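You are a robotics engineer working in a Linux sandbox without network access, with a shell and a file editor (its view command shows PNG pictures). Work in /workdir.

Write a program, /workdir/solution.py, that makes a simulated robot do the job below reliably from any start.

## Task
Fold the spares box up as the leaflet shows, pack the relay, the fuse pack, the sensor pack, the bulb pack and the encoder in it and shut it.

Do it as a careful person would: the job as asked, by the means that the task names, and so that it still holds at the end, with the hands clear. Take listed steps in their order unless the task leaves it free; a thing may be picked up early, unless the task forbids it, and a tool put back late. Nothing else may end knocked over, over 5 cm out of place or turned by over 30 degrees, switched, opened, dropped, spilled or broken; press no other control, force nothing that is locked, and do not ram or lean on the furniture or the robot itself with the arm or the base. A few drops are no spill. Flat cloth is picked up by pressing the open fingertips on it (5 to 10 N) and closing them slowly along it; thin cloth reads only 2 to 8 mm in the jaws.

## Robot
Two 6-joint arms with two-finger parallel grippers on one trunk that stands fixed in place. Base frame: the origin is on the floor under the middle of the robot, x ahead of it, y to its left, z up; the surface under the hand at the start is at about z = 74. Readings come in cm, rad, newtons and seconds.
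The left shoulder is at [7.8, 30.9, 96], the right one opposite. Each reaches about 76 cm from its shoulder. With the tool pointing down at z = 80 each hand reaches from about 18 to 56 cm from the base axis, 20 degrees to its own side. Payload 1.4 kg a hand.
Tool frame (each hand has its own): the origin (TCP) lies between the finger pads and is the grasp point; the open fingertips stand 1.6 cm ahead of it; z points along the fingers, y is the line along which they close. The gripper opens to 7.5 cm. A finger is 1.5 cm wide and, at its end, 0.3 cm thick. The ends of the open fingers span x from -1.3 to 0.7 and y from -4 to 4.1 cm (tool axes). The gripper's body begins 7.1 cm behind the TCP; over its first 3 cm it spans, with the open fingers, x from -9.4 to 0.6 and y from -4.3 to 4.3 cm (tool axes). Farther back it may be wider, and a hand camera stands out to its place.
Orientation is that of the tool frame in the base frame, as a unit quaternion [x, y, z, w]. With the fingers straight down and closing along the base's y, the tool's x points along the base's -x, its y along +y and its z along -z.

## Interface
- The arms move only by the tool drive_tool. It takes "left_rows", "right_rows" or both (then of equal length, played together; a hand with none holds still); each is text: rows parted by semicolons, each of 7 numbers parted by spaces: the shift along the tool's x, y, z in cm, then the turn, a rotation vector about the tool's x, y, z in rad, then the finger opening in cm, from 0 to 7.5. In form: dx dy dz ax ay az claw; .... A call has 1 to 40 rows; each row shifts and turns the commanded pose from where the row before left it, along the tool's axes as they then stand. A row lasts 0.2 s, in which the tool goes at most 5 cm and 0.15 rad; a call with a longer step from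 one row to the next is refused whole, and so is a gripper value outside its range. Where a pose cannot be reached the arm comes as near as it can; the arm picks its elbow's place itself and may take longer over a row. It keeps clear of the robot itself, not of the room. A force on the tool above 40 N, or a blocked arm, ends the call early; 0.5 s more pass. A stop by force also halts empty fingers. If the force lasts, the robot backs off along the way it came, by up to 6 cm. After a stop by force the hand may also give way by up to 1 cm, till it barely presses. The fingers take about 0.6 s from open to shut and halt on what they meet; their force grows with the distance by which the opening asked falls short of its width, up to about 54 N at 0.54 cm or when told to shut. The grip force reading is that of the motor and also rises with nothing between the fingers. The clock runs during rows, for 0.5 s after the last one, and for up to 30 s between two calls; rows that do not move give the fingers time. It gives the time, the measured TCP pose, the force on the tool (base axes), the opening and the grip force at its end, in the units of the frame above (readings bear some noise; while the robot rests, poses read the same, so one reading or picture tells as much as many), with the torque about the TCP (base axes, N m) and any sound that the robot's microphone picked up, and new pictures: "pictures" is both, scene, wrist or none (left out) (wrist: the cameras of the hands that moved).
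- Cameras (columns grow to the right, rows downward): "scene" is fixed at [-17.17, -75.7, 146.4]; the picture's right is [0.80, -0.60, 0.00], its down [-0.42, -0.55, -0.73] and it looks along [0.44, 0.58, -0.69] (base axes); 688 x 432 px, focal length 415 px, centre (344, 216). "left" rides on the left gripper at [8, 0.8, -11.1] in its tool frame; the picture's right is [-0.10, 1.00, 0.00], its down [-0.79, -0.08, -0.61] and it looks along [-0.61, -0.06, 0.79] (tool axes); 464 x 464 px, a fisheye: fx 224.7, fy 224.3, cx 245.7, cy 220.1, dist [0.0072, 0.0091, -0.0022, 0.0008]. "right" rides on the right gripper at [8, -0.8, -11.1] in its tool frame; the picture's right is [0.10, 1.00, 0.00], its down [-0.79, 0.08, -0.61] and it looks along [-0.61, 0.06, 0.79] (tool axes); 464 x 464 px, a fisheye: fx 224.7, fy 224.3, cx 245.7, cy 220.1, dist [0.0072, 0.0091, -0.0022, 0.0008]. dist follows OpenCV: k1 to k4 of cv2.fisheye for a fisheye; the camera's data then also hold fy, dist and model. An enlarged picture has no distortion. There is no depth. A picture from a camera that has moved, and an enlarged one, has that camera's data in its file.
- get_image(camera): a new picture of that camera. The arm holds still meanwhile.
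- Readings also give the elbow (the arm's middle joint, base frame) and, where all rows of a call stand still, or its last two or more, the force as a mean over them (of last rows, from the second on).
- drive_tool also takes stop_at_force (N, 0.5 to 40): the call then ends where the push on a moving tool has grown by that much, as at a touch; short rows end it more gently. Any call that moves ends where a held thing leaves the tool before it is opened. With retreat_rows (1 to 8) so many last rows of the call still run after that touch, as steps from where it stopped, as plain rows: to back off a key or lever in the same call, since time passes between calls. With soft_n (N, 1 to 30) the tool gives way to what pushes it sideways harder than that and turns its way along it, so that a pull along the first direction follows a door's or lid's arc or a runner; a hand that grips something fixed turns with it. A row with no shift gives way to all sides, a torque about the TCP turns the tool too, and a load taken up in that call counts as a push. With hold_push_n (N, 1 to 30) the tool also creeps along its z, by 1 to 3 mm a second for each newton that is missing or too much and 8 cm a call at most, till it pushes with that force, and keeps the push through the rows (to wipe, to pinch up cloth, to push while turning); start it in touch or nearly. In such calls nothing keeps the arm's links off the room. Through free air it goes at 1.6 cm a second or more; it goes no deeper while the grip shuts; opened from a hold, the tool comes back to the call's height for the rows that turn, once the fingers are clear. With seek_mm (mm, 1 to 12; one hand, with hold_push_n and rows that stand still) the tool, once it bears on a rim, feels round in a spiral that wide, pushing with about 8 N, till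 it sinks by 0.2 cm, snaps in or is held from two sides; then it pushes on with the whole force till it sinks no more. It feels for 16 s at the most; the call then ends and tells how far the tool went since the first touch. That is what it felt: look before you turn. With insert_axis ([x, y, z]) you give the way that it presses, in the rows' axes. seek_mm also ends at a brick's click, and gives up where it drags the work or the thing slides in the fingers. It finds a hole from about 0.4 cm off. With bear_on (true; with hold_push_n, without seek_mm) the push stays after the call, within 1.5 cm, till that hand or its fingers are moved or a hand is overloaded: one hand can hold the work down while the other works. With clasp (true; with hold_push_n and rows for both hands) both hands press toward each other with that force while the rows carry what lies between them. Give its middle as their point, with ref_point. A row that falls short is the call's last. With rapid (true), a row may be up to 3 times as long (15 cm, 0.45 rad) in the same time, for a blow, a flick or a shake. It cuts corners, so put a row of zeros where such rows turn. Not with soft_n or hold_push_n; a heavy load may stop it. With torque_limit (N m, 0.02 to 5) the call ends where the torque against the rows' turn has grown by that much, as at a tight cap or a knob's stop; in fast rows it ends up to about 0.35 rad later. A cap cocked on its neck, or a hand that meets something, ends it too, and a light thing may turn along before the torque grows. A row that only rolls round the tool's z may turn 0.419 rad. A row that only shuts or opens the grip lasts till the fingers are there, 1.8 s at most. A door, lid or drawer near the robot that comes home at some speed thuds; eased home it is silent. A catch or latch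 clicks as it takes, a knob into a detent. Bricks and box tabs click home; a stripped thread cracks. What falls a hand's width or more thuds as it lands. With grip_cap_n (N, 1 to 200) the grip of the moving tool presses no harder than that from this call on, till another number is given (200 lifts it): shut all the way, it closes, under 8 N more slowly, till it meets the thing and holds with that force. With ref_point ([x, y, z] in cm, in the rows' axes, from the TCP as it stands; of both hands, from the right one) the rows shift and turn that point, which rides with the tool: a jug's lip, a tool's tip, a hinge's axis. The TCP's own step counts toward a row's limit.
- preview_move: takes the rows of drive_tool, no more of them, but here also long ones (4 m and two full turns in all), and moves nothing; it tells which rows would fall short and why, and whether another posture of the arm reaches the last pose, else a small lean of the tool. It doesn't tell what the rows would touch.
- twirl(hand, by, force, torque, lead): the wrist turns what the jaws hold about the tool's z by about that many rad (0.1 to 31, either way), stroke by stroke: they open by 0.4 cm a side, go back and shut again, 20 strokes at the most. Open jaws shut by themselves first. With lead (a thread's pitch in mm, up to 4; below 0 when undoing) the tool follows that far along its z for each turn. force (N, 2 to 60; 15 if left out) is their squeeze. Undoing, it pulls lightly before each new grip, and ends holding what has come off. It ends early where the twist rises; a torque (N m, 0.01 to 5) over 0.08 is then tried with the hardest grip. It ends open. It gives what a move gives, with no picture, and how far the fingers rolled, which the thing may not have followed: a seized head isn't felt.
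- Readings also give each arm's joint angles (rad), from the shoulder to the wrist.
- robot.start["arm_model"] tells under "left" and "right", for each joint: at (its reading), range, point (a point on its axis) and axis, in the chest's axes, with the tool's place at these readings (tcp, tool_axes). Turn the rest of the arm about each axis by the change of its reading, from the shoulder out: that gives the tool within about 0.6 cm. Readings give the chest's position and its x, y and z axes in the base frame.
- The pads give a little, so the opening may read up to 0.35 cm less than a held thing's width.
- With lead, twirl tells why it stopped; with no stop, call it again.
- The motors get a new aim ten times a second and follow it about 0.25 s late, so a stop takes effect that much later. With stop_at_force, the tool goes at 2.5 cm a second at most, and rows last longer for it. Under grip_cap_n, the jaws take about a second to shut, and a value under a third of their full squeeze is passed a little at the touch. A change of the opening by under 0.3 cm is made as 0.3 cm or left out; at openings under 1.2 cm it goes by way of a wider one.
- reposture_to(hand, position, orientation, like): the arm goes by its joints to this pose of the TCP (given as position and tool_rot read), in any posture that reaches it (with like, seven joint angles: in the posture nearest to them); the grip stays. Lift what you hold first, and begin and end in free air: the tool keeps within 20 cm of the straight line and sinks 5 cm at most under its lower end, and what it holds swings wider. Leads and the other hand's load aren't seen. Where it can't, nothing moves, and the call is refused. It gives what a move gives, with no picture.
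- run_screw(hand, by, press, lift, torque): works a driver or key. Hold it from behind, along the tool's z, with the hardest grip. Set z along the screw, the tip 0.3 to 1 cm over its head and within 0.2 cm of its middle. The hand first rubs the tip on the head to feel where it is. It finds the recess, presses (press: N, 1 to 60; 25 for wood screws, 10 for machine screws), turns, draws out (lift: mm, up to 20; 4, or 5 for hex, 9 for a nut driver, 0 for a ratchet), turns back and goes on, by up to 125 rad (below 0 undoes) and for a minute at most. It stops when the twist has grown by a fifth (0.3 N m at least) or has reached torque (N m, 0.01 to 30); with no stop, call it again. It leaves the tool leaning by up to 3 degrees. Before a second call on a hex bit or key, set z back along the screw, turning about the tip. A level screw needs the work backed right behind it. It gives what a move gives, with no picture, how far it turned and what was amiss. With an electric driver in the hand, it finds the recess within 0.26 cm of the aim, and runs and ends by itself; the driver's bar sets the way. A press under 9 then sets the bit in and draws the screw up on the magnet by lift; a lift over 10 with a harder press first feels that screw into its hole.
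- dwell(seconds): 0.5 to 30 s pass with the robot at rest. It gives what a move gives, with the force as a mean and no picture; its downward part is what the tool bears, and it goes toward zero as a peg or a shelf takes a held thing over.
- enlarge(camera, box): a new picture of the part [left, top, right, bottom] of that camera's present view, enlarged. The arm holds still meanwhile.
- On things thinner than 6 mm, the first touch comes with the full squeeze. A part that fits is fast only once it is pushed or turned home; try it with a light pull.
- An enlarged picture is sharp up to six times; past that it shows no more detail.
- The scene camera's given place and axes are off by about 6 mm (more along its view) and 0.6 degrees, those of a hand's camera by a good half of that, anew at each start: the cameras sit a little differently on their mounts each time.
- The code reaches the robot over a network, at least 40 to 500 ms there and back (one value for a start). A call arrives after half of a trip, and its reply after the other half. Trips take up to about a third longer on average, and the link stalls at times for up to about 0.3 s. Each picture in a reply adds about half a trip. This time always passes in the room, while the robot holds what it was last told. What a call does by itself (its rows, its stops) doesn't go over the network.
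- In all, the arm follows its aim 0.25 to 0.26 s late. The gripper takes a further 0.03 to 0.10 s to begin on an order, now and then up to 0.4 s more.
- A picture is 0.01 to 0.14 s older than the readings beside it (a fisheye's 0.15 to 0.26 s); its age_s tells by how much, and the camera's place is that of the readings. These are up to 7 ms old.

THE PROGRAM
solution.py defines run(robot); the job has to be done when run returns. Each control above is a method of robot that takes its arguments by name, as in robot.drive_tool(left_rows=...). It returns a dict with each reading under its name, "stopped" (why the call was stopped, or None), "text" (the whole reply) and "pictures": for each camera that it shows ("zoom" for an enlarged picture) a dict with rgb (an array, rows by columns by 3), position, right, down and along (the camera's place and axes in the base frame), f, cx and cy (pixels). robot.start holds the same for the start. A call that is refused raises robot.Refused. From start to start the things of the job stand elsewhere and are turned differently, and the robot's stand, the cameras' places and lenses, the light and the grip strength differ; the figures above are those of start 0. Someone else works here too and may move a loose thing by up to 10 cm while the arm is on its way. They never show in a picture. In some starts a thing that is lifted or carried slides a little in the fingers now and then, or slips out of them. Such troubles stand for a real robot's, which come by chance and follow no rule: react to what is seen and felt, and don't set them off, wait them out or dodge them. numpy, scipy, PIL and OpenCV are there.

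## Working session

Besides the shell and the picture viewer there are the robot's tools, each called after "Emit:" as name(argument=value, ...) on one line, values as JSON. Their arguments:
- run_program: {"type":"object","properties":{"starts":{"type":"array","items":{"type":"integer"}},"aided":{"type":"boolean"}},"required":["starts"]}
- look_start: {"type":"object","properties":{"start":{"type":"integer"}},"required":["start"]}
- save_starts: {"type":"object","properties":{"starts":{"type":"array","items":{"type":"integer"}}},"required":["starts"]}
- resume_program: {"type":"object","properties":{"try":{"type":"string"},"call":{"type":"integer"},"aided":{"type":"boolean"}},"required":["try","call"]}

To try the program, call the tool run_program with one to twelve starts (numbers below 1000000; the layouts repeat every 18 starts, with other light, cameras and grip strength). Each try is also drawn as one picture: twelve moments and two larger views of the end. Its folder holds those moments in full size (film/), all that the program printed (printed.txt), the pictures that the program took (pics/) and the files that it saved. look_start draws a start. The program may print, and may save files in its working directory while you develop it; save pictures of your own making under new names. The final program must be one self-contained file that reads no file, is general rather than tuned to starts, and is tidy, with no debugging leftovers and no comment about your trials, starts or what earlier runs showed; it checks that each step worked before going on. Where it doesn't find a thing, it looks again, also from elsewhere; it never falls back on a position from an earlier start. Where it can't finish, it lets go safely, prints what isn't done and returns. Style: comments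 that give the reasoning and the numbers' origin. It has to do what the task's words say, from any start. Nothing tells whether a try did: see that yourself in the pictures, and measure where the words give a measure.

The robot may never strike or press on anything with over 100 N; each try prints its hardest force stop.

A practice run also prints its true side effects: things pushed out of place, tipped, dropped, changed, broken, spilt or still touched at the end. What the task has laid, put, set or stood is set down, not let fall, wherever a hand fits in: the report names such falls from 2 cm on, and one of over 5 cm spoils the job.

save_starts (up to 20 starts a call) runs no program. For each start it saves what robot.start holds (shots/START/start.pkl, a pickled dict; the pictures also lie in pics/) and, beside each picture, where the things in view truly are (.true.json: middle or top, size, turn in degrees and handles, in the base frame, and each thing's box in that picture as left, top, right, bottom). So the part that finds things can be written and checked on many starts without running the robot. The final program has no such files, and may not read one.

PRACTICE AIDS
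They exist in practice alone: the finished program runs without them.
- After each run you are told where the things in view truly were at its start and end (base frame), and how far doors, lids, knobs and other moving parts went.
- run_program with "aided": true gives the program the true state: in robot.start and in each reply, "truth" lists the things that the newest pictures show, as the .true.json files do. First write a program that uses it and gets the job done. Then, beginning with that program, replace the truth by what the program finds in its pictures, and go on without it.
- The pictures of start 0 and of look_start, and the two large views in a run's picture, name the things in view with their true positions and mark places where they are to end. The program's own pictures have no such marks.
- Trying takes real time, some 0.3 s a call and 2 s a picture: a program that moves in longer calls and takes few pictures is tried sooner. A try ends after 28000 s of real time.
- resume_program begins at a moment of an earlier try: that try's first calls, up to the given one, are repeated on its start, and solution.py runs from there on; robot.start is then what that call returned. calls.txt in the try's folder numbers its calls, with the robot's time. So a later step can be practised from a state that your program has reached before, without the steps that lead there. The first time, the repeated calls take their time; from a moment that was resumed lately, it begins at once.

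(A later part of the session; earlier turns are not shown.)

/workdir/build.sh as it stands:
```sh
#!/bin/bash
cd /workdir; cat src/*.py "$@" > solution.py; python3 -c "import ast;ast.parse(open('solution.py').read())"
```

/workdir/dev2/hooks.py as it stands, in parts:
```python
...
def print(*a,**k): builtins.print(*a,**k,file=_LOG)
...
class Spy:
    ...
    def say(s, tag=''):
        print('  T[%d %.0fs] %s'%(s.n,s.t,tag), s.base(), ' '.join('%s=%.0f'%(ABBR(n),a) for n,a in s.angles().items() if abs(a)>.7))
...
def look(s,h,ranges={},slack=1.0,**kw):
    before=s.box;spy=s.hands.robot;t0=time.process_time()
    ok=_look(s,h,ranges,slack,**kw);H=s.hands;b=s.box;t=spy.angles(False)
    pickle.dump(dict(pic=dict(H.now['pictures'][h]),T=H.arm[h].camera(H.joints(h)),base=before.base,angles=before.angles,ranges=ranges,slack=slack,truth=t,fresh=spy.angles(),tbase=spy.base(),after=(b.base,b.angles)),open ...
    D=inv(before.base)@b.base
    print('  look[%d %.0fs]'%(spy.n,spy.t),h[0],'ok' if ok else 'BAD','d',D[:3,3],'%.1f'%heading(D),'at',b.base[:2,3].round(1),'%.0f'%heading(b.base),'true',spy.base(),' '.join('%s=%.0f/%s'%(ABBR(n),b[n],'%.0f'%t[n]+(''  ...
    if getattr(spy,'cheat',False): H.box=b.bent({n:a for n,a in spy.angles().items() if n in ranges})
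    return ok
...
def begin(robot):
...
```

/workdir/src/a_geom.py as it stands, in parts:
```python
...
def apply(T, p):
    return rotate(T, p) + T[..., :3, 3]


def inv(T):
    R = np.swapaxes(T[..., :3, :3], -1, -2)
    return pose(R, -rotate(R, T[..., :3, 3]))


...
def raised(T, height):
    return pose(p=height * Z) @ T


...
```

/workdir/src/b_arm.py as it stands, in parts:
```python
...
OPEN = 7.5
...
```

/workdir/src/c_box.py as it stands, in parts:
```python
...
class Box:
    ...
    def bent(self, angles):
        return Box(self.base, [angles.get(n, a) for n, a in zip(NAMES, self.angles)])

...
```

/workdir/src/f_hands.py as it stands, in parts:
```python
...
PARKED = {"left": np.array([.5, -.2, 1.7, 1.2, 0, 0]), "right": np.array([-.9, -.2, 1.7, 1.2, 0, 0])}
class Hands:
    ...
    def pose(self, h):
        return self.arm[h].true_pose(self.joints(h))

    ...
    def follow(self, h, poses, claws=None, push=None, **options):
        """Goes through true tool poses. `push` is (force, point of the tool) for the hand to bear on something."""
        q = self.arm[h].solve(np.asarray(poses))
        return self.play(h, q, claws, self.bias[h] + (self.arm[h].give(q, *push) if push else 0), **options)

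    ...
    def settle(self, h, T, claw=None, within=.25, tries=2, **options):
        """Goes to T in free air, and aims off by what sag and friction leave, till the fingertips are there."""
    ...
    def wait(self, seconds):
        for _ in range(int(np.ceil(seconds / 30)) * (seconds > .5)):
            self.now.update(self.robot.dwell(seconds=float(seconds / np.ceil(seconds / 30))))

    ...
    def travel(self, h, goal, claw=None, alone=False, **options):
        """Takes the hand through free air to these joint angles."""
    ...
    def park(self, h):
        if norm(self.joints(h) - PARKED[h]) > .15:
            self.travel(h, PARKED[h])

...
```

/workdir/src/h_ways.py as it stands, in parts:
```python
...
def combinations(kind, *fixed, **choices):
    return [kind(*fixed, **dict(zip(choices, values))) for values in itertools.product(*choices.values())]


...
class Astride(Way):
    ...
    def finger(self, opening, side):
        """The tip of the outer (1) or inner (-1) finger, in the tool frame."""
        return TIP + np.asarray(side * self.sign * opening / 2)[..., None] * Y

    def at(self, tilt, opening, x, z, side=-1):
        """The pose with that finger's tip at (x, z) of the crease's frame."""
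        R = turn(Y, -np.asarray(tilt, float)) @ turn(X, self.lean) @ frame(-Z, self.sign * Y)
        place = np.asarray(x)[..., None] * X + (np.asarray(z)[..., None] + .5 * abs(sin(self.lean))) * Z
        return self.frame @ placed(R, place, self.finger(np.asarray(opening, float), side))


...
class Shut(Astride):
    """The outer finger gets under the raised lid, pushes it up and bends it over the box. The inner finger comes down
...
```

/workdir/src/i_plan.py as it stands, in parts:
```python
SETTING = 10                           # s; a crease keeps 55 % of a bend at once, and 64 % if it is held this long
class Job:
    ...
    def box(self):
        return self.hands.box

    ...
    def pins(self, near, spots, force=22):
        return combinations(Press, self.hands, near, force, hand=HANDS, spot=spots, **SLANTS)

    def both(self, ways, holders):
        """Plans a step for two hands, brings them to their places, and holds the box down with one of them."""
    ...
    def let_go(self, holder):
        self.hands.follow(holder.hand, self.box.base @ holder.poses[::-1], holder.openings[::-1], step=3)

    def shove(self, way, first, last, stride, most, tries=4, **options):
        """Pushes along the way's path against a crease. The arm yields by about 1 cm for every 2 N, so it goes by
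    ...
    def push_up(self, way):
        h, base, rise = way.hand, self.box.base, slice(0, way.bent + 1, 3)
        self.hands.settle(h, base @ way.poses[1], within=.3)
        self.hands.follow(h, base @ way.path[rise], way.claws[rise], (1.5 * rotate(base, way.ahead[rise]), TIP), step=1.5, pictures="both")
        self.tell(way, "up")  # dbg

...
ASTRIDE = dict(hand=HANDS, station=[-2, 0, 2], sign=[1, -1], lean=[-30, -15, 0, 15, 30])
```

```bash
cd /workdir; sed -n 230,430p src/i_plan.py; cat dev2/hooks.py dev2/x2.py; cat tools/m.sh tools/common.py tools/t3.py
```

```text
        self.approach(way, OPEN)
        hands.settle(h, self.box.base @ way.at(-2, OPEN, -d, 1), within=.15)
        level = -2 if angle < 10 else 0
        self.bear(h, self.box.base @ way.at(level, OPEN, -d, -.4), way.finger(OPEN, -.6), 26)
        if angle < SLIDES:
            touch = d + L * cos(angle)
            self.pin(way, level, touch + .1, still=1)
            self.pin(way, level, touch, touch - 1, still=3, grip_cap_n=CAP)
            d = np.clip(hands.opening(h) + .1 - L * cos(angle), d - .6, d + .6)
            a = np.arange(angle + 4, 100, 4)
            x, z, up = L * cos(a) + d, L * sin(a) - .15, L * sin(angle) - .15
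            opening = np.sqrt(x * x + z * z - up * up)
            tilt = atan(z, x) - atan(up, opening)
            keep = (tilt < way.tilt) & (a < 75)
            tilt, opening = tilt[keep], opening[keep]
            stopped = self.pin(way, tilt, opening, opening - .9, force=24)
            hands.wait(3 * (not stopped))
        else:
            reach = min(L - 1.3, (d * sin(way.tilt) - .1) / sin(140 - way.tilt))
            a = np.linspace(80, last, 10)
            r = np.interp(a, [80, 130], [1, reach])
            x, z = r * cos(a) + .3 * sin(a) + d, r * sin(a) - .3 * cos(a) - .15
            level = np.arange(OPEN, d + .9, -.5)
            tilt, opening = np.minimum(np.r_[0 * level, atan(z, x)], way.tilt), np.r_[level, np.maximum(np.hypot(x, z), 1.3)]
            stopped = self.pin(way, tilt, opening, on=np.interp(np.r_[0 * level, a], [135, 165], [-1, -.55]), grip_cap_n=15, still=1)
            hands.wait(SETTING * (not stopped))
        # Open with a light hold on the card, and draw back along the fingers.
        M = inv(self.box.base @ way.frame) @ hands.pose(h)
        tilt = atan(M[0, 2], -M[2, 2])
        if stopped:
            hands.play(h, hands.aim[h], OPEN, still=2)
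        else:
            self.pin(way, tilt, np.linspace(hands.opening(h), OPEN, 4)[1:], force=10)
        out = self.box.base @ way.at(tilt, OPEN, -way.inset, .15) @ pose(p=-3 * Z)
        hover = self.box.base @ way.at([tilt / 2, -2], OPEN, -way.inset, [7, 7.5])
        hands.follow(h, [out, *hover], OPEN)
        self.look(h, {way.name: (0, 114)}, 3 if stopped else 1.5)

    def fold(self, name, enough, last):
        stations = [19, 21, 23, 25] if "wing" in name else [-5, -2.5, 0, 2.5, 5]
        for _ in range(6):
            if self.box[name] >= enough:
                break
            found = self.plan(lambda: combinations(Fold, self.box, name, hand=HANDS, station=stations, sign=[1, -1],
                                                   lean=[-30, -15, 0, 15, 30], tilt=[42, 35, 28]))
            if not found:
                return
            way = found[0]
            print("Fold", name, way.hand, way.station, way.sign, way.lean, way.tilt, 'inset %.2f' % way.inset)  # dbg
            self.fold_once(way, last)

    def poke(self, name):
        hands = self.hands
        corner = 8 * np.r_[np.sign(OUTLINE[NAMES.index(name)].mean(0)), 0]
        way, holder = self.both(lambda: combinations(Poke, name, hand=HANDS, facing=range(-150, 181, 30), share=[1, .66, .33, 0]),
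                                lambda: self.pins(corner / 3, [(x, y, .15) for x in (-4, 0, 4) for y in (-4, 0, 4)]))
        h, base = way.hand, self.box.base
        hands.settle(h, base @ way.path[0])
        if self.shove(way, 0, len(way.path) - 1, 12, 8, pictures="wrist"):
            hands.wait(SETTING)
        back = np.flatnonzero(way.angles >= 63)[::-3]
        hands.follow(h, base @ way.path[back], push=(rotate(base, way.pushes[back]) * np.linspace(.6, 0, len(back))[:, None], way.END), step=2)
        hands.follow(h, base @ way.poses[-1])
        self.look(h, {name: (0, 111), NAMES[PARENT[NAMES.index(name)]]: (66, 93)})
        self.let_go(holder)

    # ------------------------------------------------------------------------------------------------ the front
    def grips(self, force=0.0, walls=("right side", "left side")):
        return combinations(Hold, name=[n for n in walls if self.box[n] > 50], hand=HANDS, station=[-3, 0, 3], sign=[1, -1],
                            lean=[-25, 0, 25], force=[force])

    def straighten(self, name):
        """A crease's friction holds a wall anywhere within some 7 degrees; after a pinch it stands at the upper end."""
        found = self.plan(lambda: self.grips(walls=[name]))
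        if found:
            self.approach(found[0], 5)
            self.grasp(found[0])
            self.let_go(found[0])
            self.look(found[0].hand, {name: (66, 93)}, 2)

    def lift(self):
        hands = self.hands
        way, holder = self.both(lambda: combinations(Lift, **ASTRIDE), lambda: self.pins(Y, [(x, y, .15) for x in (-3, 0, 3) for y in (1, 3)], 24))
        h, base = way.hand, self.box.base
        hands.settle(h, base @ raised(way.path[0], .8), within=.2)
        if not hands.follow(h, base @ way.path, push=(rotate(base, way.pushes), way.finger(OPEN, 1)), step=1, pictures="wrist"):
            self.tell(way, "lifted")  # dbg
            hands.wait(4)
        hands.follow(h, base @ way.poses[[3, 4]], step=2)
        self.look(h, {"front": (0, 60), "top": (0, 30)})
        self.let_go(holder)

    def push_up(self, way):
        h, base, rise = way.hand, self.box.base, slice(0, way.bent + 1, 3)
        self.hands.settle(h, base @ way.poses[1], within=.3)
        self.hands.follow(h, base @ way.path[rise], way.claws[rise], (1.5 * rotate(base, way.ahead[rise]), TIP), step=1.5, pictures="both")
        self.tell(way, "up")  # dbg

    def roll(self):
        """The front ears stop the front wall at upright only if a side wall stands true, so the other hand grips one."""
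        hands = self.hands
        way, holder = self.both(lambda: combinations(Roll, self.box, **ASTRIDE, tilt=[-50, -42, -34]), lambda: self.grips(18))
        h, base = way.hand, self.box.base
        self.push_up(way)
        reached = self.shove(way, way.bent, len(way.path) - 7, 7, 12, pictures="both")
        if reached and way.angles[reached] > 145:
            # The tabs meet the base 20 degrees early. Tilted outward, the inner pad draws the wall up and over; a light
            # grip then slides to the wall's foot, and tilting back draws the tabs down into their slots.
            for tilt, height, down, grip in ((-8, 1.6, 0, 200), (-6, .8, 18, 10), (-6, .8, 14, 40), (10, .8, 14, 40), (0, .8, 0, 30)):
                hands.follow(h, base @ way.at(tilt, 0, -.34, height), 0, (3 * base[:3, 1] - down * Z, TIP), still=3, grip_cap_n=grip, pictures="wrist")
                self.tell(way, "squeeze %d %.1f %d %d" % (tilt, height, down, grip))  # dbg
        hands.follow(h, hands.pose(h), 5, still=3)
        hands.follow(h, raised(hands.pose(h), 10), grip_cap_n=200)
        view = hands.picture(h)
        self.tell(way, "free")  # dbg
        done = search(view, self.box.bent({n: 90 for n in FRONT[:3] + ["right side", "left side", "right front ear", "left front ear"]}), .5, {})
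        sprung = search(view, self.box.bent({"front": 52, "top": 50, "inner": 40}), .5, {"inner": (-40, 90), "front": (20, 66)})
        print("   rolled? %.0f sprung %.0f" % (view.agreement(done, True), view.agreement(sprung, True)), sprung.angles[1:4])  # dbg
        hands.box = max(done, sprung, key=lambda box: view.agreement(box, True))
        self.let_go(holder)
        self.look(h)

    def seat(self):
        """Presses on the rolled wall's top till its tabs are home."""
        hands = self.hands
        found = self.plan(lambda: combinations(Seat, hand=HANDS, station=[-4, 0, 4], sign=[1, -1], lean=[-20, 0, 20]))
        if not found:
            raise Failed("no way to press on the front wall")
        way = found[0]
        self.approach(way, 0)
        hands.settle(way.hand, self.box.base @ raised(way.poses[1], 1), within=.2)
        for force in (8, 16, 24):
            hands.follow(way.hand, [self.box.base @ raised(way.poses[1], -.3)] * 2, push=(-force * Z, TIP), step=1.2, pictures="wrist")
            self.tell(way, "seat %d" % force)  # dbg
        self.let_go(way)
        self.look(way.hand)

    # ------------------------------------------------------------------------------------------------ the lid
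    def on_side(self):
        return combinations(Hold, name=["right side", "left side"], hand=HANDS, station=[-4, -2], sign=[1, -1],
                            lean=[-36, -24, -12, 0, 12, 24, 36], force=[16], height=[2.9])

    def raise_lid(self):
        hands = self.hands
        way, holder = self.both(lambda: combinations(Raise, self.box, name=["flap", "right wing", "left wing"], **ASTRIDE), self.on_side)
        h, base = way.hand, self.box.base
        if self.grasp(way):
            self.shove(way, 0, len(way.path) - 1, 12, 8, pictures="both")
            hands.wait(SETTING)
            hands.follow(h, base @ way.rest, step=1.5)
        here = hands.pose(h)
        hands.follow(h, [here, here, here @ pose(p=-7 * Z)], [3, 5, 5], step=2)
        self.look(h, {"back": (0, 45)})
        self.let_go(holder)

    def shut(self, hold=SETTING):
        hands = self.hands
        way, holder = self.both(lambda: combinations(Shut, self.box, **dict(ASTRIDE, station=[-2.5, 0, 2.5]), tilt=[-42, -34, -26]),
                                lambda: self.pins(4.8 * Z - 7.8 * Y, [(x, -7.82, 4.85) for x in (-2.5, 0, 2.5)], 16))
        h = way.hand
        self.push_up(way)
        alone, lands = np.searchsorted(way.angles, [way.ALONE, way.LANDS + 3])
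        self.shove(way, way.bent, alone, 12, 3, pictures="both")
        print("     holder at", apply(inv(self.box.base) @ hands.pose(holder.hand), holder.point))  # dbg
        hands.box = self.box.bent({"back": 90, "lid": way.ALONE})
        self.let_go(holder)
        hands.follow(holder.hand, self.box.base @ holder.poses[0] @ pose(p=-6 * Z), step=3)
        hands.travel(holder.hand, PARKED[holder.hand], alone=True)
        self.look(h, {"lid": (35, 65)}, 2)
        reached = self.shove(way, alone, lands, 6, 3, pictures="both", tries=1)
        self.look(h, {"lid": (65, 90)}, 1)
        base = self.box.base
        depth = lambda opening: apply(inv(base) @ hands.pose(h), way.finger(opening, 1))[2]
        if depth(OPEN) > way.tips[lands, 2] + .2:
            hands.follow(h, base @ way.tuck(np.array([OPEN])), OPEN, (-6 * Z, way.finger(OPEN, 1)), step=1, pictures="both")
            self.tell(way, "tilted")  # dbg
            landed = depth(OPEN)
            for opening in np.arange(6, 3.9, -.4):
                hands.follow(h, base @ way.tuck(opening), opening, (-6 * Z + 1.5 * base[:3, 1], way.finger(opening, 1)), step=1, still=1, pictures="both")
                self.tell(way, "tuck %.1f" % opening)  # dbg
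                if depth(opening) < landed - .5:
                    break
            hands.follow(h, base @ way.path[lands], OPEN, (-4 * Z, way.finger(OPEN, 1)), step=1, pictures="both")
            self.tell(way, "opened")  # dbg
        for force in (4, 12, 24):
            hands.follow(h, base @ way.path[-1], OPEN, (-force * Z, way.points[-1]), still=3, step=1, pictures="both")
            self.tell(way, "pressed %d" % force)  # dbg
        hands.wait(hold)
        for up in (0, 1, 3, 8):
            hands.follow(h, raised(base @ way.path[-1], up), step=1, pictures="both")
            self.tell(way, "free %d" % up)  # dbg
        hands.follow(h, raised(base @ way.path[-1], 20) @ pose(p=0 * Z), pictures="both")
        hands.wait(10)
        self.look(h, {"lid": (30, 93), "back": (40, 93)}, 2)


SLIDES, CAP = 27, 12
ASTRIDE = dict(hand=HANDS, station=[-2, 0, 2], sign=[1, -1], lean=[-30, -15, 0, 15, 30])

# ======================================================================== development hooks
import re, pickle, glob, os, time, traceback
np.set_printoptions(precision=2, suppress=True, linewidth=220)
import builtins
_LOG=open('log.txt','w',buffering=1)
def print(*a,**k): builtins.print(*a,**k,file=_LOG)
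SHORT={'front wall':'front','wall top':'top','inner wall':'inner','back wall':'back','lid flap':'flap','left lid wing':'left wing','right lid wing':'right wing'}
ABBR=lambda n:n.replace('right ','R').replace('left ','L').replace('front ear','fe').replace('back ear','be')
class Spy:
    """counts the calls, keeps the truth"""
    def __init__(s, robot):
        s.ff=None; s._r=robot; s.start=robot.start; s.Refused=robot.Refused; s.n=0; s.truth={}; s.fresh={}; s.t=0; s.note(robot.start)
    def note(s, r):
        s.t=r.get('time_s',s.t)
        if r.get('truth'):
            s.fresh={t['name']:t for t in r['truth']}; s.truth.update(s.fresh)
        for l in r.get('text','').split('\n'):
            if l and not re.match(r'(left_|right_|(left|right) joints allow|stops so far|time_s|chest|picture|truth|stopped)',l): print('   [%d] %s'%(s.n,l[:170]))
        for l in r.get('text','').split('\n'):
            if re.search('click|sound|thud|hear',l): print('   [%d] SOUND %s'%(s.n,l[:170]),[k for k in r if 'sound' in k])
        if r.get('stopped'): print('   [%d] STOP %s'%(s.n,r['stopped'][:170]),getattr(s,'ff',None),r.get('left_force'),r.get('right_force'))
        s.ff=(r.get('left_force'),r.get('right_force'))
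    def __getattr__(s, k):
        f=getattr(s._r,k)
        def g(**kw):
            r=f(**kw); s.n+=1; s.note(r); return r
        return g
    def angles(s, fresh=True):
        return {SHORT.get(n[11:],n[11:]):t['now'] for n,t in (s.fresh if fresh else s.truth).items() if n.startswith('spares box ') and 'now' in t}
    def base(s):
        t=s.truth.get('spares box'); return t and (*t['centre'],t['yaw'],t['tilt'])
    def say(s, tag=''):
        print('  T[%d %.0fs] %s'%(s.n,s.t,tag), s.base(), ' '.join('%s=%.0f'%(ABBR(n),a) for n,a in s.angles().items() if abs(a)>.7))
def save(job, tag):
    H=job if isinstance(job,Hands) else job.hands
    spy=H.robot; H.robot=None
    def plain(o):
        if isinstance(o,(Hands,Arm,Room,Box)) or type(o).__name__ in('Job','Item'): return ('#obj',type(o).__name__,plain(o.__dict__))
        if isinstance(o,View): return None
        if isinstance(o,dict): return {k:plain(v) for k,v in o.items() if k not in('pictures','truth')}
        if isinstance(o,list): return [plain(v) for v in o]
        return o
    pickle.dump((spy.n,spy.t,tag,H.now['left_joint angles'],H.now['right_joint angles'],spy.truth,plain(job)),open('ck_%d_%s.pkl'%(spy.n,tag.replace(' ','_')),'wb'))
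    H.robot=spy; print('CK',spy.n,tag,'%.0fs'%spy.t)
def build(o):
    if isinstance(o,tuple) and len(o)==3 and isinstance(o[0],str) and o[0]=='#obj':
        x=object.__new__(globals()[o[1]]); x.__dict__.update(build(o[2])); return x
    if isinstance(o,dict): return {k:build(v) for k,v in o.items()}
    if isinstance(o,list): return [build(v) for v in o]
    return o
def restore(spy):
    st=spy.start; best=None
    for f in sorted(glob.glob('/workdir/runs/*/ck_*.pkl'),reverse=True)[:600]:
        c=pickle.load(open(f,'rb'))
        d=abs(c[1]-st['time_s'])*.01+norm(np.array(c[3])-st['left_joint angles'])+norm(np.array(c[4])-st['right_joint angles'])
        if best is None or d<best[0]: best=(d,f,c)
    d,f,c=best; print('restored',f,'%.3f'%d)
    job=build(c[6]); H=job if isinstance(job,Hands) else job.hands
    H.__dict__.setdefault('adrift',set())
    H.robot=spy; H.now.update(st); spy.n=c[0]; spy.truth={**c[5],**spy.truth}
    return job,c[2]
def room_picture(r,box,name):
    im=np.zeros(GRID.shape,np.uint8);im[r.inland>0]=(160,90,60);im[r.things]=(0,200,0);im[r.to_tall==0]=(255,255,255)
    c=np.clip(np.round((box.cloud()[:,:2]-CORNER)/CELL).astype(int),0,[219,319]);im[c[:,0],c[:,1]]=(0,200,255)
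    cv2.imwrite(name,im[::-1,::-1])
def _tell(s,way,tag):
    H=s.hands;h=way.hand;spy=H.robot;op=H.opening(h)
    M=inv(s.box.base@way.frame)@H.pose(h)
    print('     %s: in'%tag,apply(M,way.finger(op,-1)),'out',apply(M,way.finger(op,1)),'tilt %.1f op %.2f g%.0f'%(atan(M[0,2],-M[2,2]),op,H.now[h+'_gripper_force']),'F',np.round(H.now[h+'_force']).astype(int),end='')
    if spy.lastpic==spy.n: spy.say()
    else: print()
Job.tell=_tell
_note=Spy.note
def note(s,r):
    _note(s,r)
    if r.get('pictures'): s.lastpic=s.n
Spy.note=note
_look=Job.look
def look(s,h,ranges={},slack=1.0,**kw):
    before=s.box;spy=s.hands.robot;t0=time.process_time()
    ok=_look(s,h,ranges,slack,**kw);H=s.hands;b=s.box;t=spy.angles(False)
    pickle.dump(dict(pic=dict(H.now['pictures'][h]),T=H.arm[h].camera(H.joints(h)),base=before.base,angles=before.angles,ranges=ranges,slack=slack,truth=t,fresh=spy.angles(),tbase=spy.base(),after=(b.base,b.angles)),open('look_%03d.pkl'%spy.n,'wb'))
    D=inv(before.base)@b.base
    print('  look[%d %.0fs]'%(spy.n,spy.t),h[0],'ok' if ok else 'BAD','d',D[:3,3],'%.1f'%heading(D),'at',b.base[:2,3].round(1),'%.0f'%heading(b.base),'true',spy.base(),' '.join('%s=%.0f/%s'%(ABBR(n),b[n],'%.0f'%t[n]+('' if n in spy.angles() else '?') if n in t else '?') for n in NAMES if abs(b[n])>1 or abs(t.get(n,0))>1),'cpu%.1f'%(time.process_time()-t0))
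    if getattr(spy,'cheat',False): H.box=b.bent({n:a for n,a in spy.angles().items() if n in ranges})
    return ok
Job.look=look
def begin(robot):
    spy=Spy(robot)
    if robot.start['time_s']>0:
        job,tag=restore(spy)
        if isinstance(job,Hands):
            H=job;job=object.__new__(Job);job.hands=H
        return job,tag
    job=Job(spy);survey(job.hands);save(job,'survey');return job,'survey'

EARS=('left back ear','right back ear','left front ear','right front ear')
def run(robot):
    job,tag=begin(robot);job.hands.robot.cheat=True
    try:
        if tag=='survey':
            job.hands.park('left')
            for name in ('right side','left side'): job.fold(name,82,149)
            save(job,'sides');tag='sides'
        if tag=='sides':
            for name in EARS:
                for k in range(2):
                    if job.box[name]<78: job.poke(name)
            save(job,'ears');tag='ears'
        if tag=='ears':
            for k in range(2):
                if job.box['front']<18: job.lift()
            save(job,'lifted');tag='lifted'
        if tag=='lifted':
            job.straighten('left side');job.straighten('right side');save(job,'straight');tag='straight'
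        if tag=='straight':
            for k in range(3):
                if job.box['front']<80: job.roll()
            job.seat()
            save(job,'rolled');tag='rolled'
        if tag=='rolled':
            for name in ('right wing','left wing','flap'): job.fold(name,80,156)
            save(job,'wings');tag='wings'
        if tag=='wings':
            for k in range(2):
                if job.box['back']<14: job.raise_lid()
            save(job,'raised');tag='raised'
        if tag=='raised':
            job.shut()
            save(job,'shut1')
            if job.box['lid']<80: job.shut(120)
    except Exception: print(traceback.format_exc()[-900:])
#!/bin/bash
# m.sh RUN [from-pattern] [names to drop]
sed -n "/${2:-.}/,\$p" /workdir/runs/$1/log.txt | sed -E "s/ at \[[^)]*\)//; s/\([0-9., -]*\)//; s/(${3:-zzz})=[-0-9/?]*//g; s/; the commanded pose.*//; s/ \(the readings are.*//; s/stopped in //; s/cpu0\.[0-9]//; s/ +/ /g" | grep -v -E "SOUND|\^\^|^ File |^Traceback" | cut -c1-220
import sys,json,glob,pickle,time,numpy as np,cv2
np.set_printoptions(precision=2,suppress=True,linewidth=200)
def load_src(*names):
    g={}
    for n in names:
        f=glob.glob('/workdir/src/'+n+'*.py')[0]
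        exec(compile(open(f).read(),f,'exec'),g)
    return g
def pic(path):
    d=json.load(open(path[:-4]+'.json'));d['rgb']=cv2.imread(path)[...,::-1].copy();return d
def sheet(ims,cols,path,scale=1):
    ims=[cv2.resize(i,None,fx=scale,fy=scale,interpolation=cv2.INTER_AREA) if scale!=1 else i for i in ims]
    h=max(i.shape[0] for i in ims);w=max(i.shape[1] for i in ims)
    W=np.zeros((h*((len(ims)+cols-1)//cols),w*cols,3),np.uint8)
    for k,i in enumerate(ims): W[k//cols*h:k//cols*h+i.shape[0],k%cols*w:k%cols*w+i.shape[1]]=i
    cv2.imwrite(path,W[...,::-1])
def truth0(s):
    T={}
    for c in ['scene','left','right']:
        for t in json.load(open(f'/workdir/shots/{s}/pics/000_{c}.true.json'))['things']: T.setdefault(t['name'],t)
    return T
def start(s): return pickle.load(open(f'/workdir/shots/{s}/start.pkl','rb'))
from common import *
import os;os.chdir('/tmp')
exec(open('/workdir/solution.py').read());print=builtins.print
class Done(Exception): pass
for s in sys.argv[1:]:
    c=pickle.load(open(glob.glob(f'/workdir/runs/{s}/ck_*_survey.pkl')[0],'rb'));H=build(c[6])
    if isinstance(H,Hands): job=object.__new__(Job);job.hands=H
    else: job=H;H=job.hands
    print('=====',s,H.box.base[:2,3],'%.0f'%heading(H.box.base))
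    def draw(way,goal): print('  draw',way.name,way.hand,way.station,way.sign,way.lean,goal[:2,3]-H.box.base[:2,3],'%.0f'%wrapped(heading(goal)-heading(H.box.base)));H.box=Box(goal,H.box.angles)
    def once(way,last): H.box=H.box.bent({way.name:84})
    def travel(h,q,*a,**k): raise Done
    job.draw=draw;job.fold_once=once;H.travel=travel
    def step(f,after,*a):
        t0=time.time()
        try: f(*a)
        except Done: pass
        except Failed as e: print('  FAILED',e)
        H.box=H.box.bent(after)
        if time.time()-t0>4: print('     %.1f s'%(time.time()-t0))
    for name in ('right side','left side','right side'): step(job.fold,{},name,70,149)
    for name in EARS: step(job.poke,{name:80},name)
    step(job.lift,{'front':22})
    step(job.straighten,{},'left side');step(job.roll,{n: 90 for n in ("front", "top", "inner", "right side", "left side", "right front ear", "left front ear")})
    for name in ('right wing','left wing','flap'): step(job.fold,{},name,70,156);print('' if H.box[name]>70 else 'NO '+name,end='')
    step(job.raise_lid,{'back':20})
    step(job.shut,{})
```

View /workdir/start0/pics/000_scene.png

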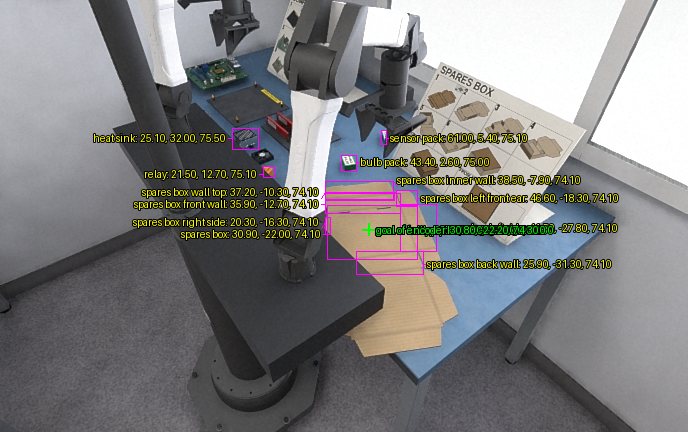

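```bash
cd /workdir; ls runs/044_start17 runs/041_start17 | head -70 | tr '\n' ' '; echo; tools/m.sh 044_start17 'Shut' 'Rside|Lside|Rfe|Lfe|Rbe|Lbe|front|top|inner' | head -60; grep -h -i -E "click|heard" runs/*/log.txt | sort | uniq -c | head
```

```text
runs/041_start17: calls.txt ck_290_straight.pkl ck_340_rolled.pkl ck_421_wings.pkl film film.png log.txt look_276.pkl look_282.pkl look_284.pkl look_290.pkl look_297.pkl look_327.pkl look_332.pkl look_340.pkl look_343.pkl look_352.pkl look_365.pkl look_375.pkl look_377.pkl look_388.pkl look_398.pkl look_400.pkl look_410.pkl look_421.pkl look_429.pkl look_437.pkl look_445.pkl look_452.pkl look_458.pkl pics printed.txt solution.py  runs/044_start17: calls.txt ck_453_raised.pkl ck_500_shut1.pkl film film.png log.txt look_423.pkl look_432.pkl look_441.pkl look_452.pkl look_456.pkl look_461.pkl look_472.pkl look_484.pkl look_500.pkl look_503.pkl look_508.pkl look_516.pkl look_521.pkl look_543.pkl pics printed.txt solution.py 
Shut back right cost 0.9 holder [ 0. -7.82 4.85] 0.9
 look[456 1038s] l ok d [0.76 0.36 0.04] 1.8 back=17/17? lid=-1/-1 flap=87/85 Rwing=88/87 Lwing=85/85 
 holder at [ 0.15 -8.18 4.3 ]
 look[461 1044s] r ok d [-0.21 -0.25 -0.14] -0.5 back=15/17? lid=-0/-1 flap=86/85 Rwing=88/87 Lwing=85/85? 
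 up: in [-4.72 -0.05 20.77] out [ 0.69 -0.03 15.56] tilt -44.0 op 7.51 g0 F [ 6 -1 0] T[465 1053s] flap=85 lid=10 Rwing=87 Lwing=85
 goal 20 at 20 lag -0.6 off [ 0.37 -0.51 -0.24] fw -0.7 op 7.5 g0 T[466 1055s] flap=85 lid=22 Rwing=87 Lwing=85
 goal 38 at 38 lag 0.0 off [ 0.35 0.01 -0. ] fw -0.7 op 7.5 g0 T[467 1057s] flap=85 lid=37 Rwing=87 Lwing=85
 goal 51 at 51 lag -0.2 off [ 0.29 -0.15 -0.19] fw -1.0 op 7.5 g0 T[468 1058s] flap=85 lid=52 Rwing=88 Lwing=88 
 holder at [ 0.4 -7.9 4.45]
 look[472 1065s] r ok d [-0.1 -0.1 0.08] 0.1 back=91/17? lid=51/52 flap=88/85 Rwing=88/88 Lwing=85/88 
 goal 60 at 60 lag -0.5 off [ 0.39 -0.69 -0.13] fw -0.5 op 7.5 g0 T[473 1067s] flap=85 lid=60 Rwing=88 Lwing=88 
 goal 69 at 69 lag -0.2 off [ 0.32 -0.39 -0.06] fw -0.8 op 7.5 g0 T[474 1068s] flap=85 lid=68 Rwing=88 Lwing=88 
 goal 78 at 76 lag 0.3 off [ 0.22 -0.02 0.27] fw -0.5 op 7.5 g0 T[475 1069s] flap=85 lid=75 Rwing=88 Lwing=88 
 goal 81 at 76 lag 0.7 off [0.21 0.17 0.7 ] fw 0.4 op 7.5 g0 T[476 1070s] flap=84 lid=75 Rwing=88 Lwing=88 
 goal 81 at 76 lag 0.7 off [0.19 0.21 0.7 ] fw 1.3 op 7.5 g0 T[477 1072s] flap=84 lid=75 Rwing=88 Lwing=88 
 goal 81 at 76 lag 0.7 off [0.18 0.2 0.68] fw 2.1 op 7.5 g0 T[478 1072s] flap=84 lid=75 Rwing=88 Lwing=88 
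 goal 81 at 76 lag 0.7 off [0.11 0.15 0.68] fw 2.9 op 7.5 g0 T[479 1074s] flap=83 lid=75 Rwing=88 Lwing=88 
 goal 81 at 78 lag 0.7 off [0.18 0.19 0.63] fw 3.0 op 7.5 g0 T[480 1075s] flap=82 lid=75 Rwing=88 Lwing=88 
 goal 81 at 78 lag 0.7 off [0.18 0.19 0.63] fw 3.0 op 7.5 g0 T[481 1076s] flap=82 lid=75 Rwing=88 Lwing=88 
 goal 81 at 78 lag 0.5 off [0.05 0.15 0.45] fw 3.0 op 7.5 g0 T[482 1077s] flap=78 lid=77 Rwing=88 Lwing=88 
 goal 81 at 78 lag 0.5 off [0.05 0.15 0.45] fw 3.0 op 7.5 g0 T[483 1078s] flap=78 lid=77 Rwing=88 Lwing=88 
 look[484 1079s] r ok d [-0.17 -0.42 -0.15] -1.5 back=91/17? lid=76/77 flap=88/77 Rwing=88/88 Lwing=85/88 
 tilted: in [-17.25 -0.41 5.83] out [-9.91 -0.33 7.41] tilt 11.9 op 7.51 g0 F [-2 -7 6] T[485 1081s] flap=76 lid=78 Rwing=88 Lwing=88 
 tuck 6.0: in [-16.32 -0.3 5.74] out [-10.42 -0.27 6.98] tilt 11.8 op 6.03 g4 F [5 7 7] T[486 1083s] flap=72 lid=79 Rwing=88 Lwing=88 
 tuck 5.6: in [-16.2 -0.28 5.79] out [-10.66 -0.25 6.93] tilt 11.6 op 5.66 g3 F [2 4 5] T[487 1084s] flap=69 lid=80 Rwing=88 Lwing=88 
 tuck 5.2: in [-16. -0.35 5.74] out [-10.88 -0.31 6.78] tilt 11.3 op 5.22 g3 F [4 4 5] T[488 1085s] flap=66 lid=81 Rwing=88 Lwing=88 
 opened: in [-17.23 -0.67 6.87] out [-9.8 -0.75 6.07] tilt -6.0 op 7.47 g1 F [3 4 2] T[489 1088s] flap=46 lid=85 Rwing=88 Lwing=88 
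 pressed 4: in [-17.24 -0.71 6.48] out [-9.83 -0.75 5.5 ] tilt -7.4 op 7.47 g0 F [4 3 8] T[490 1090s] flap=19 lid=87 Rwing=88 Lwing=88 
 pressed 12: in [-17.29 -0.87 6.22] out [-9.89 -0.9 5.2 ] tilt -7.8 op 7.47 g0 F [ 1 2 14] T[491 1092s] flap=4 lid=88 Rwing=88 Lwing=88 
 pressed 24: in [-17.13 -1.2 5.81] out [-9.72 -1.24 4.82] tilt -7.6 op 7.47 g0 F [-1 -1 24] T[492 1094s] flap=-15 lid=89 Rwing=88 Lwing=88 
 free 0: in [-17.17 -0.75 6.34] out [-9.73 -0.78 5.29] tilt -8.0 op 7.51 g0 F [0 0 4] T[494 1108s] flap=-12 lid=91 Rwing=88 Lwing=88 
 free 1: in [-17.18 -0.7 6.61] out [-9.79 -0.72 5.56] tilt -8.1 op 7.47 g0 F [3 2 0] T[495 1109s] lid=90 Rwing=88 Lwing=88 
 free 3: in [-17.58 -0.59 8.15] out [-10.21 -0.58 6.97] tilt -9.1 op 7.47 g0 F [ 3 1 -2] T[496 1110s] flap=7 lid=84 Rwing=88 Lwing=88 
 free 8: in [-17.73 -0.45 13.22] out [-10.36 -0.44 12. ] tilt -9.4 op 7.47 g0 F [ 0 -1 -3] T[497 1112s] flap=7 lid=78 Rwing=88 Lwing=88 
 look[500 1126s] r ok d [0.36 0.62 0.17] 0.9 back=82/17? lid=81/78 flap=88/7 Rwing=88/88 Lwing=85/88 cpu1.4
CK 500 shut1 1126s
Shut back right cost 0.4 holder [ 0. -7.82 4.85] 0.9
 look[503 1134s] l ok d [ 0.03 0.49 -0.03] -0.1 back=84/86 lid=78/78 flap=88/7 Rwing=88/88 Lwing=85/88? 
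 holder at [ 0.17 -7.96 4.1 ]
 look[508 1140s] r ok d [ 0.13 1.21 -0.01] 0.3 back=82/90 lid=83/86 flap=88/39 Rwing=85/88 Lwing=85/88? 
 up: in [-13.18 -0.46 17.34] out [-7.67 -0.48 12.29] tilt -42.5 op 7.47 g0 F [ 2 -1 2] T[511 1144s] flap=40 lid=86 Rwing=88 back=90
 goal 51 at 51 lag -0.9 off [ 0.54 -0.74 -0.55] fw -1.1 op 7.5 g0 T[512 1146s] flap=39 lid=86 Rwing=88 back=90
 holder at [ 0.01 -9.19 4.06]
 look[516 1153s] r ok d [0.09 0.44 0.1 ] 0.6 back=88/85 lid=49/75 flap=88/23 Rwing=85/88 Lwing=85/88? 
 goal 60 at 60 lag -0.8 off [ 0.7 -0.58 -0.59] fw -1.0 op 7.5 g0 T[517 1154s] flap=23 lid=75 Rwing=88 back=85
 goal 69 at 69 lag -0.4 off [ 0.21 -0.23 -0.34] fw -1.4 op 7.5 g0 T[518 1156s] flap=23 lid=75 Rwing=88 back=85
 goal 78 at 78 lag 0.0 off [ 0.07 -0.18 0.05] fw -1.4 op 7.5 g0 T[519 1157s] flap=23 lid=81 Rwing=88 back=86
 goal 81 at 80 lag 0.2 off [-0.08 -0.16 0.2 ] fw -1.2 op 7.5 g0 T[520 1158s] flap=23 lid=82 Rwing=88 back=87
 look[521 1159s] r ok d [-0.26 -0.11 -0.05] -0.3 back=88/87 lid=68/83 flap=88/23 Rwing=85/88 Lwing=85/88? 
 tilted: in [-18.21 -0.4 4.29] out [-10.86 -0.45 5.6 ] tilt 10.1 op 7.47 g0 F [ -7 -10 2] T[522 1162s] flap=27 lid=88 Rwing=88 back=89
 tuck 6.0: in [-16.94 -0.37 4.53] out [-11.05 -0.41 5.64] tilt 10.7 op 5.99 g0 F [4 5 2] T[523 1163s] flap=28 lid=89 Rwing=88 back=88
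 tuck 5.6: in [-16.59 -0.46 4.58] out [-11.11 -0.49 5.64] tilt 10.9 op 5.59 g0 F [4 7 2] T[524 1164s] flap=30 lid=88 Rwing=88 back=88
 tuck 5.2: in [-16.08 -0.49 4.66] out [-10.96 -0.52 5.69] tilt 11.4 op 5.22 g0 F [4 6 3] T[525 1166s] flap=32 lid=88 Rwing=88 back=88
 tuck 4.8: in [-15.66 -0.52 4.79] out [-10.95 -0.55 5.75] tilt 11.4 op 4.81 g0 F [4 5 3] T[526 1167s] flap=32 lid=88 Rwing=88 back=88
 tuck 4.4: in [-15.39 -0.52 4.83] out [-11.04 -0.55 5.72] tilt 11.5 op 4.44 g2 F [4 7 4] T[527 1168s] flap=32 lid=88 Rwing=88 back=88
 tuck 4.0: in [-14.91 -0.57 4.91] out [-10.97 -0.59 5.72] tilt 11.7 op 4.03 g0 F [4 7 3] T[528 1169s] flap=31 lid=89 Rwing=88 back=87
 opened: in [-17.35 -0.78 6.05] out [-9.88 -0.81 5.28] tilt -5.9 op 7.51 g0 F [ 7 5 -1] T[529 1172s] flap=10 lid=90 Rwing=88 back=88
 pressed 4: in [-17.32 -0.76 5.96] out [-9.87 -0.83 4.98] tilt -7.5 op 7.51 g0 F [5 3 7] T[530 1173s] flap=-10 lid=91 Rwing=88 back=88
 pressed 12: in [-17.34 -0.9 5.64] out [-9.9 -0.95 4.65] tilt -7.6 op 7.51 g0 F [ 1 0 13] T[531 1175s] flap=-27 lid=92 Rwing=88 back=88
 pressed 24: in [-17.25 -0.84 4.94] out [-9.85 -0.89 3.95] tilt -7.6 op 7.47 g0 F [ 2 1 22] T[532 1178s] flap=-68 lid=96 Rwing=88 
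      1    [195] SOUND heard: thud, thud []
      1    [195] heard: thud, thud
      1    [336] SOUND heard: click, click []
      1    [336] heard: click, click
```

```bash
cd /workdir; cat > dev2/x6.py <<'E'

def _tuck(self, lid, opening):
    x, _, z = self.tips[np.searchsorted(self.angles, lid)]
    return self.at(min(lid - 60, 14), opening, x, z, 1)
Shut.tuck2=_tuck
def shut(self, hold=SETTING):
    hands = self.hands
    way, holder = self.both(lambda: combinations(Shut, self.box, **dict(ASTRIDE, station=[-2.5, 0, 2.5]), tilt=[-42, -34, -26]),
                            lambda: self.pins(4.8 * Z - 7.8 * Y, [(x, -7.82, 4.85) for x in (-2.5, 0, 2.5)], 10))
    h = way.hand
    self.push_up(way)
    alone, near, lands = np.searchsorted(way.angles, [way.ALONE, 69, 77])
    self.shove(way, way.bent, alone, 12, 3, pictures="both")
    hands.box = self.box.bent({"back": 90, "lid": way.ALONE})
    self.let_go(holder)
    hands.follow(holder.hand, self.box.base @ holder.poses[0] @ pose(p=-6 * Z), step=3)
    hands.travel(holder.hand, PARKED[holder.hand], alone=True)
    self.look(h, {"lid": (35, 65)}, 2)
    self.shove(way, alone, near, 6, 3, pictures="both", tries=1)
    hands.box = self.box.bent({"lid": 69})
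    self.look(h, {"lid": (60, 76)}, 1)
    base = self.box.base
    hands.settle(h, base @ way.tuck2(69, OPEN), within=.2, pictures="both"); self.tell(way, "tilted")
    self.look(h, {"lid": (60, 76)}, 1)
    base = self.box.base
    depth = lambda: apply(inv(base) @ hands.pose(h), way.finger(hands.opening(h), 1))[2]
    hands.follow(h, [base @ way.tuck2(70, 6.6), base @ way.tuck2(71, 5.9)], [6.6, 5.9], step=1, still=1, pictures="both", grip_cap_n=8); self.tell(way, "touch")
    for opening, force in ((5.9, 1), (5.55, 3), (5.2, 4), (4.85, 5), (4.5, 5)):
        hands.follow(h, base @ way.tuck2(77, opening), opening, (-force * Z, way.finger(opening, 1)), step=1, still=1, pictures="both")
        self.tell(way, "tuck %.1f" % opening)
        if depth() < way.tips[lands, 2] - .3:
            break
    o = hands.opening(h)
    hands.follow(h, base @ way.tuck2(80, o + 1.2), o + 1.2, (-3 * Z, way.finger(o + 1.2, 1)), step=1, pictures="both"); self.tell(way, "eased")
    hands.follow(h, base @ way.path[np.searchsorted(way.angles, 84)], OPEN, (-2 * Z, way.finger(OPEN, 1)), step=1, pictures="both")
    self.tell(way, "opened")
    for force in (2, 5, 9, 14):
        hands.follow(h, base @ way.path[-1], OPEN, (-force * Z, way.points[-1]), still=1, step=1, pictures="both")
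        self.tell(way, "pressed %d" % force)
    for hold in (0, 30):
        hands.follow(h, base @ way.path[-1], OPEN, (-8 * Z, way.points[-1]), still=1, step=1, pictures="both")
        hands.wait(hold)
        for up in (0, 1, 3, 8):
            hands.follow(h, raised(base @ way.path[-1], up), step=1, pictures="both")
            self.tell(way, "free %d" % up)
        hands.wait(15)
        hands.follow(h, raised(base @ way.path[-1], 14), pictures="both"); self.tell(way, "later")
        self.look(h, {"lid": (30, 93), "back": (40, 93)}, 2)
        base = self.box.base
        hands.follow(h, raised(base @ way.path[-1], 3))
    hands.park(h)
    hands.robot.get_image(camera="scene"); hands.robot.say("end")
def run(robot):
    job,tag=begin(robot)
    try: shut(job)
    except Exception: print(traceback.format_exc()[-900:])
E
./build.sh dev2/hooks.py dev2/x6.py
```

```text
(no output)
```

Emit:
resume_program(try="044_start17", call=453, aided=true)

```text
start 17: the program ran to its end; ended at 1180 s after 57 calls; force stops 0; side effects: none; picture: runs/046_start17/film.png
truly, at the start (base frame, cm): spares box middle [39.9, -12.5, 74.1], turned 154.0 degrees; relay middle [29.3, 21.8, 75.1], turned 90.0 degrees; spares box inside top [39.8, -12.7, 74.3], turned 154.0 degrees; fuse pack middle [22.9, 12.3, 74.9], turned 36.0 degrees; sensor pack middle [33.9, 12.2, 75.1], turned 84.0 degrees; bulb pack middle [66.1, 18.2, 75.0], turned -96.0 degrees; encoder middle [55.9, 17.6, 75.2], turned 4.0 degrees; spares box right side middle [29.0, -7.2, 74.1], turned to 0.0 degrees (shut 90.0, open 0.0); processor middle [41.1, 28.2, 76.0], turned -90.0 degrees; processor fan middle [30.1, 31.0, 74.7], turned -90.0 degrees; spares box right front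 ear middle [33.8, 2.4, 74.1], turned to -0.0 degrees (shut 90.0, open 0.0); spares box right back ear middle [24.4, -16.6, 74.1], turned to 0.0 degrees (shut 90.0, open 0.0); coin cell middle [47.1, 28.2, 76.0], turned -90.0 degrees; spares box front wall middle [44.5, -3.0, 74.1], turned to -0.0 degrees (shut 90.0, open 0.0); spares box back wall middle [35.2, -22.0, 74.1], turned to -0.0 degrees (shut 90.0, open 0.0); spares box wall top middle [45.7, -0.6, 74.1], turned to -0.0 degrees (shut 90.0, open 0.0)
truly, at the end (base frame, cm): spares box middle [39.4, -3.8, 74.1], turned -172.0 degrees; relay middle [29.3, 21.8, 75.1], turned 90.0 degrees; spares box inside top [39.5, -4.0, 74.3], turned -172.0 degrees; fuse pack middle [20.0, 13.5, 74.9], turned 39.0 degrees; sensor pack middle [22.2, 11.4, 75.1], turned 39.0 degrees; bulb pack middle [66.1, 18.2, 75.0], turned -96.0 degrees; encoder middle [55.9, 17.6, 75.2], turned 4.0 degrees; heat sink middle [30.1, 42.0, 75.5], turned -90.0 degrees; red memory module middle [40.4, 39.2, 76.4], turned -90.0 degrees; red memory module middle [44.4, 39.2, 76.4], turned -90.0 degrees; processor fan middle [30.1, 31.0, 74.7], turned -90.0 degrees; yellow power module middle [48.4, 39.2, 76.6], turned 0.0 degrees; processor middle [41.1, 28.2, 76.0], turned -90.0 degrees; blue graphics card middle [52.4, 39.2, 77.7], turned 180.0 degrees; parts holder middle [46.6, 36.0, 75.3], turned -90.0 degrees; coin cell middle [47.1, 28.2, 76.0], turned -90.0 degrees
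truly, parts that move: spares box right side turns from 90 (shut) to 0 (open) degrees: 0 at the start, 0 to 90.8 on the way, 90.4 at the end; spares box right front ear turns from 90 (shut) to 0 (open) degrees: -0 at the start, -0 to -0 on the way, -0 at the end; spares box right back ear turns from 90 (shut) to 0 (open) degrees: 0 at the start, 0 to 99.6 on the way, 98.2 at the end; spares box front wall turns from 90 (shut) to 0 (open) degrees: -0 at the start, -0 to 90.5 on the way, 89.4 at the end; spares box back wall turns from 90 (shut) to 0 (open) degrees: -0 at the start, -0.2 to 90.5 on the way, 89.5 at the end; spares box wall top turns from 90 (shut) to 0 (open) degrees: -0 at the start, -0 to 88.4 on the way, 88.2 at the end; spares box lid flap turns from 90 (shut) to 0 (open) degrees: 84.9 at the start, 84.8 to 110.9 on the way, 87.1 at the end; spares box lid turns from 90 (shut) to 0 (open) degrees: -0 at the start, -1.2 to 93 on the way, 92.8 at the end
```

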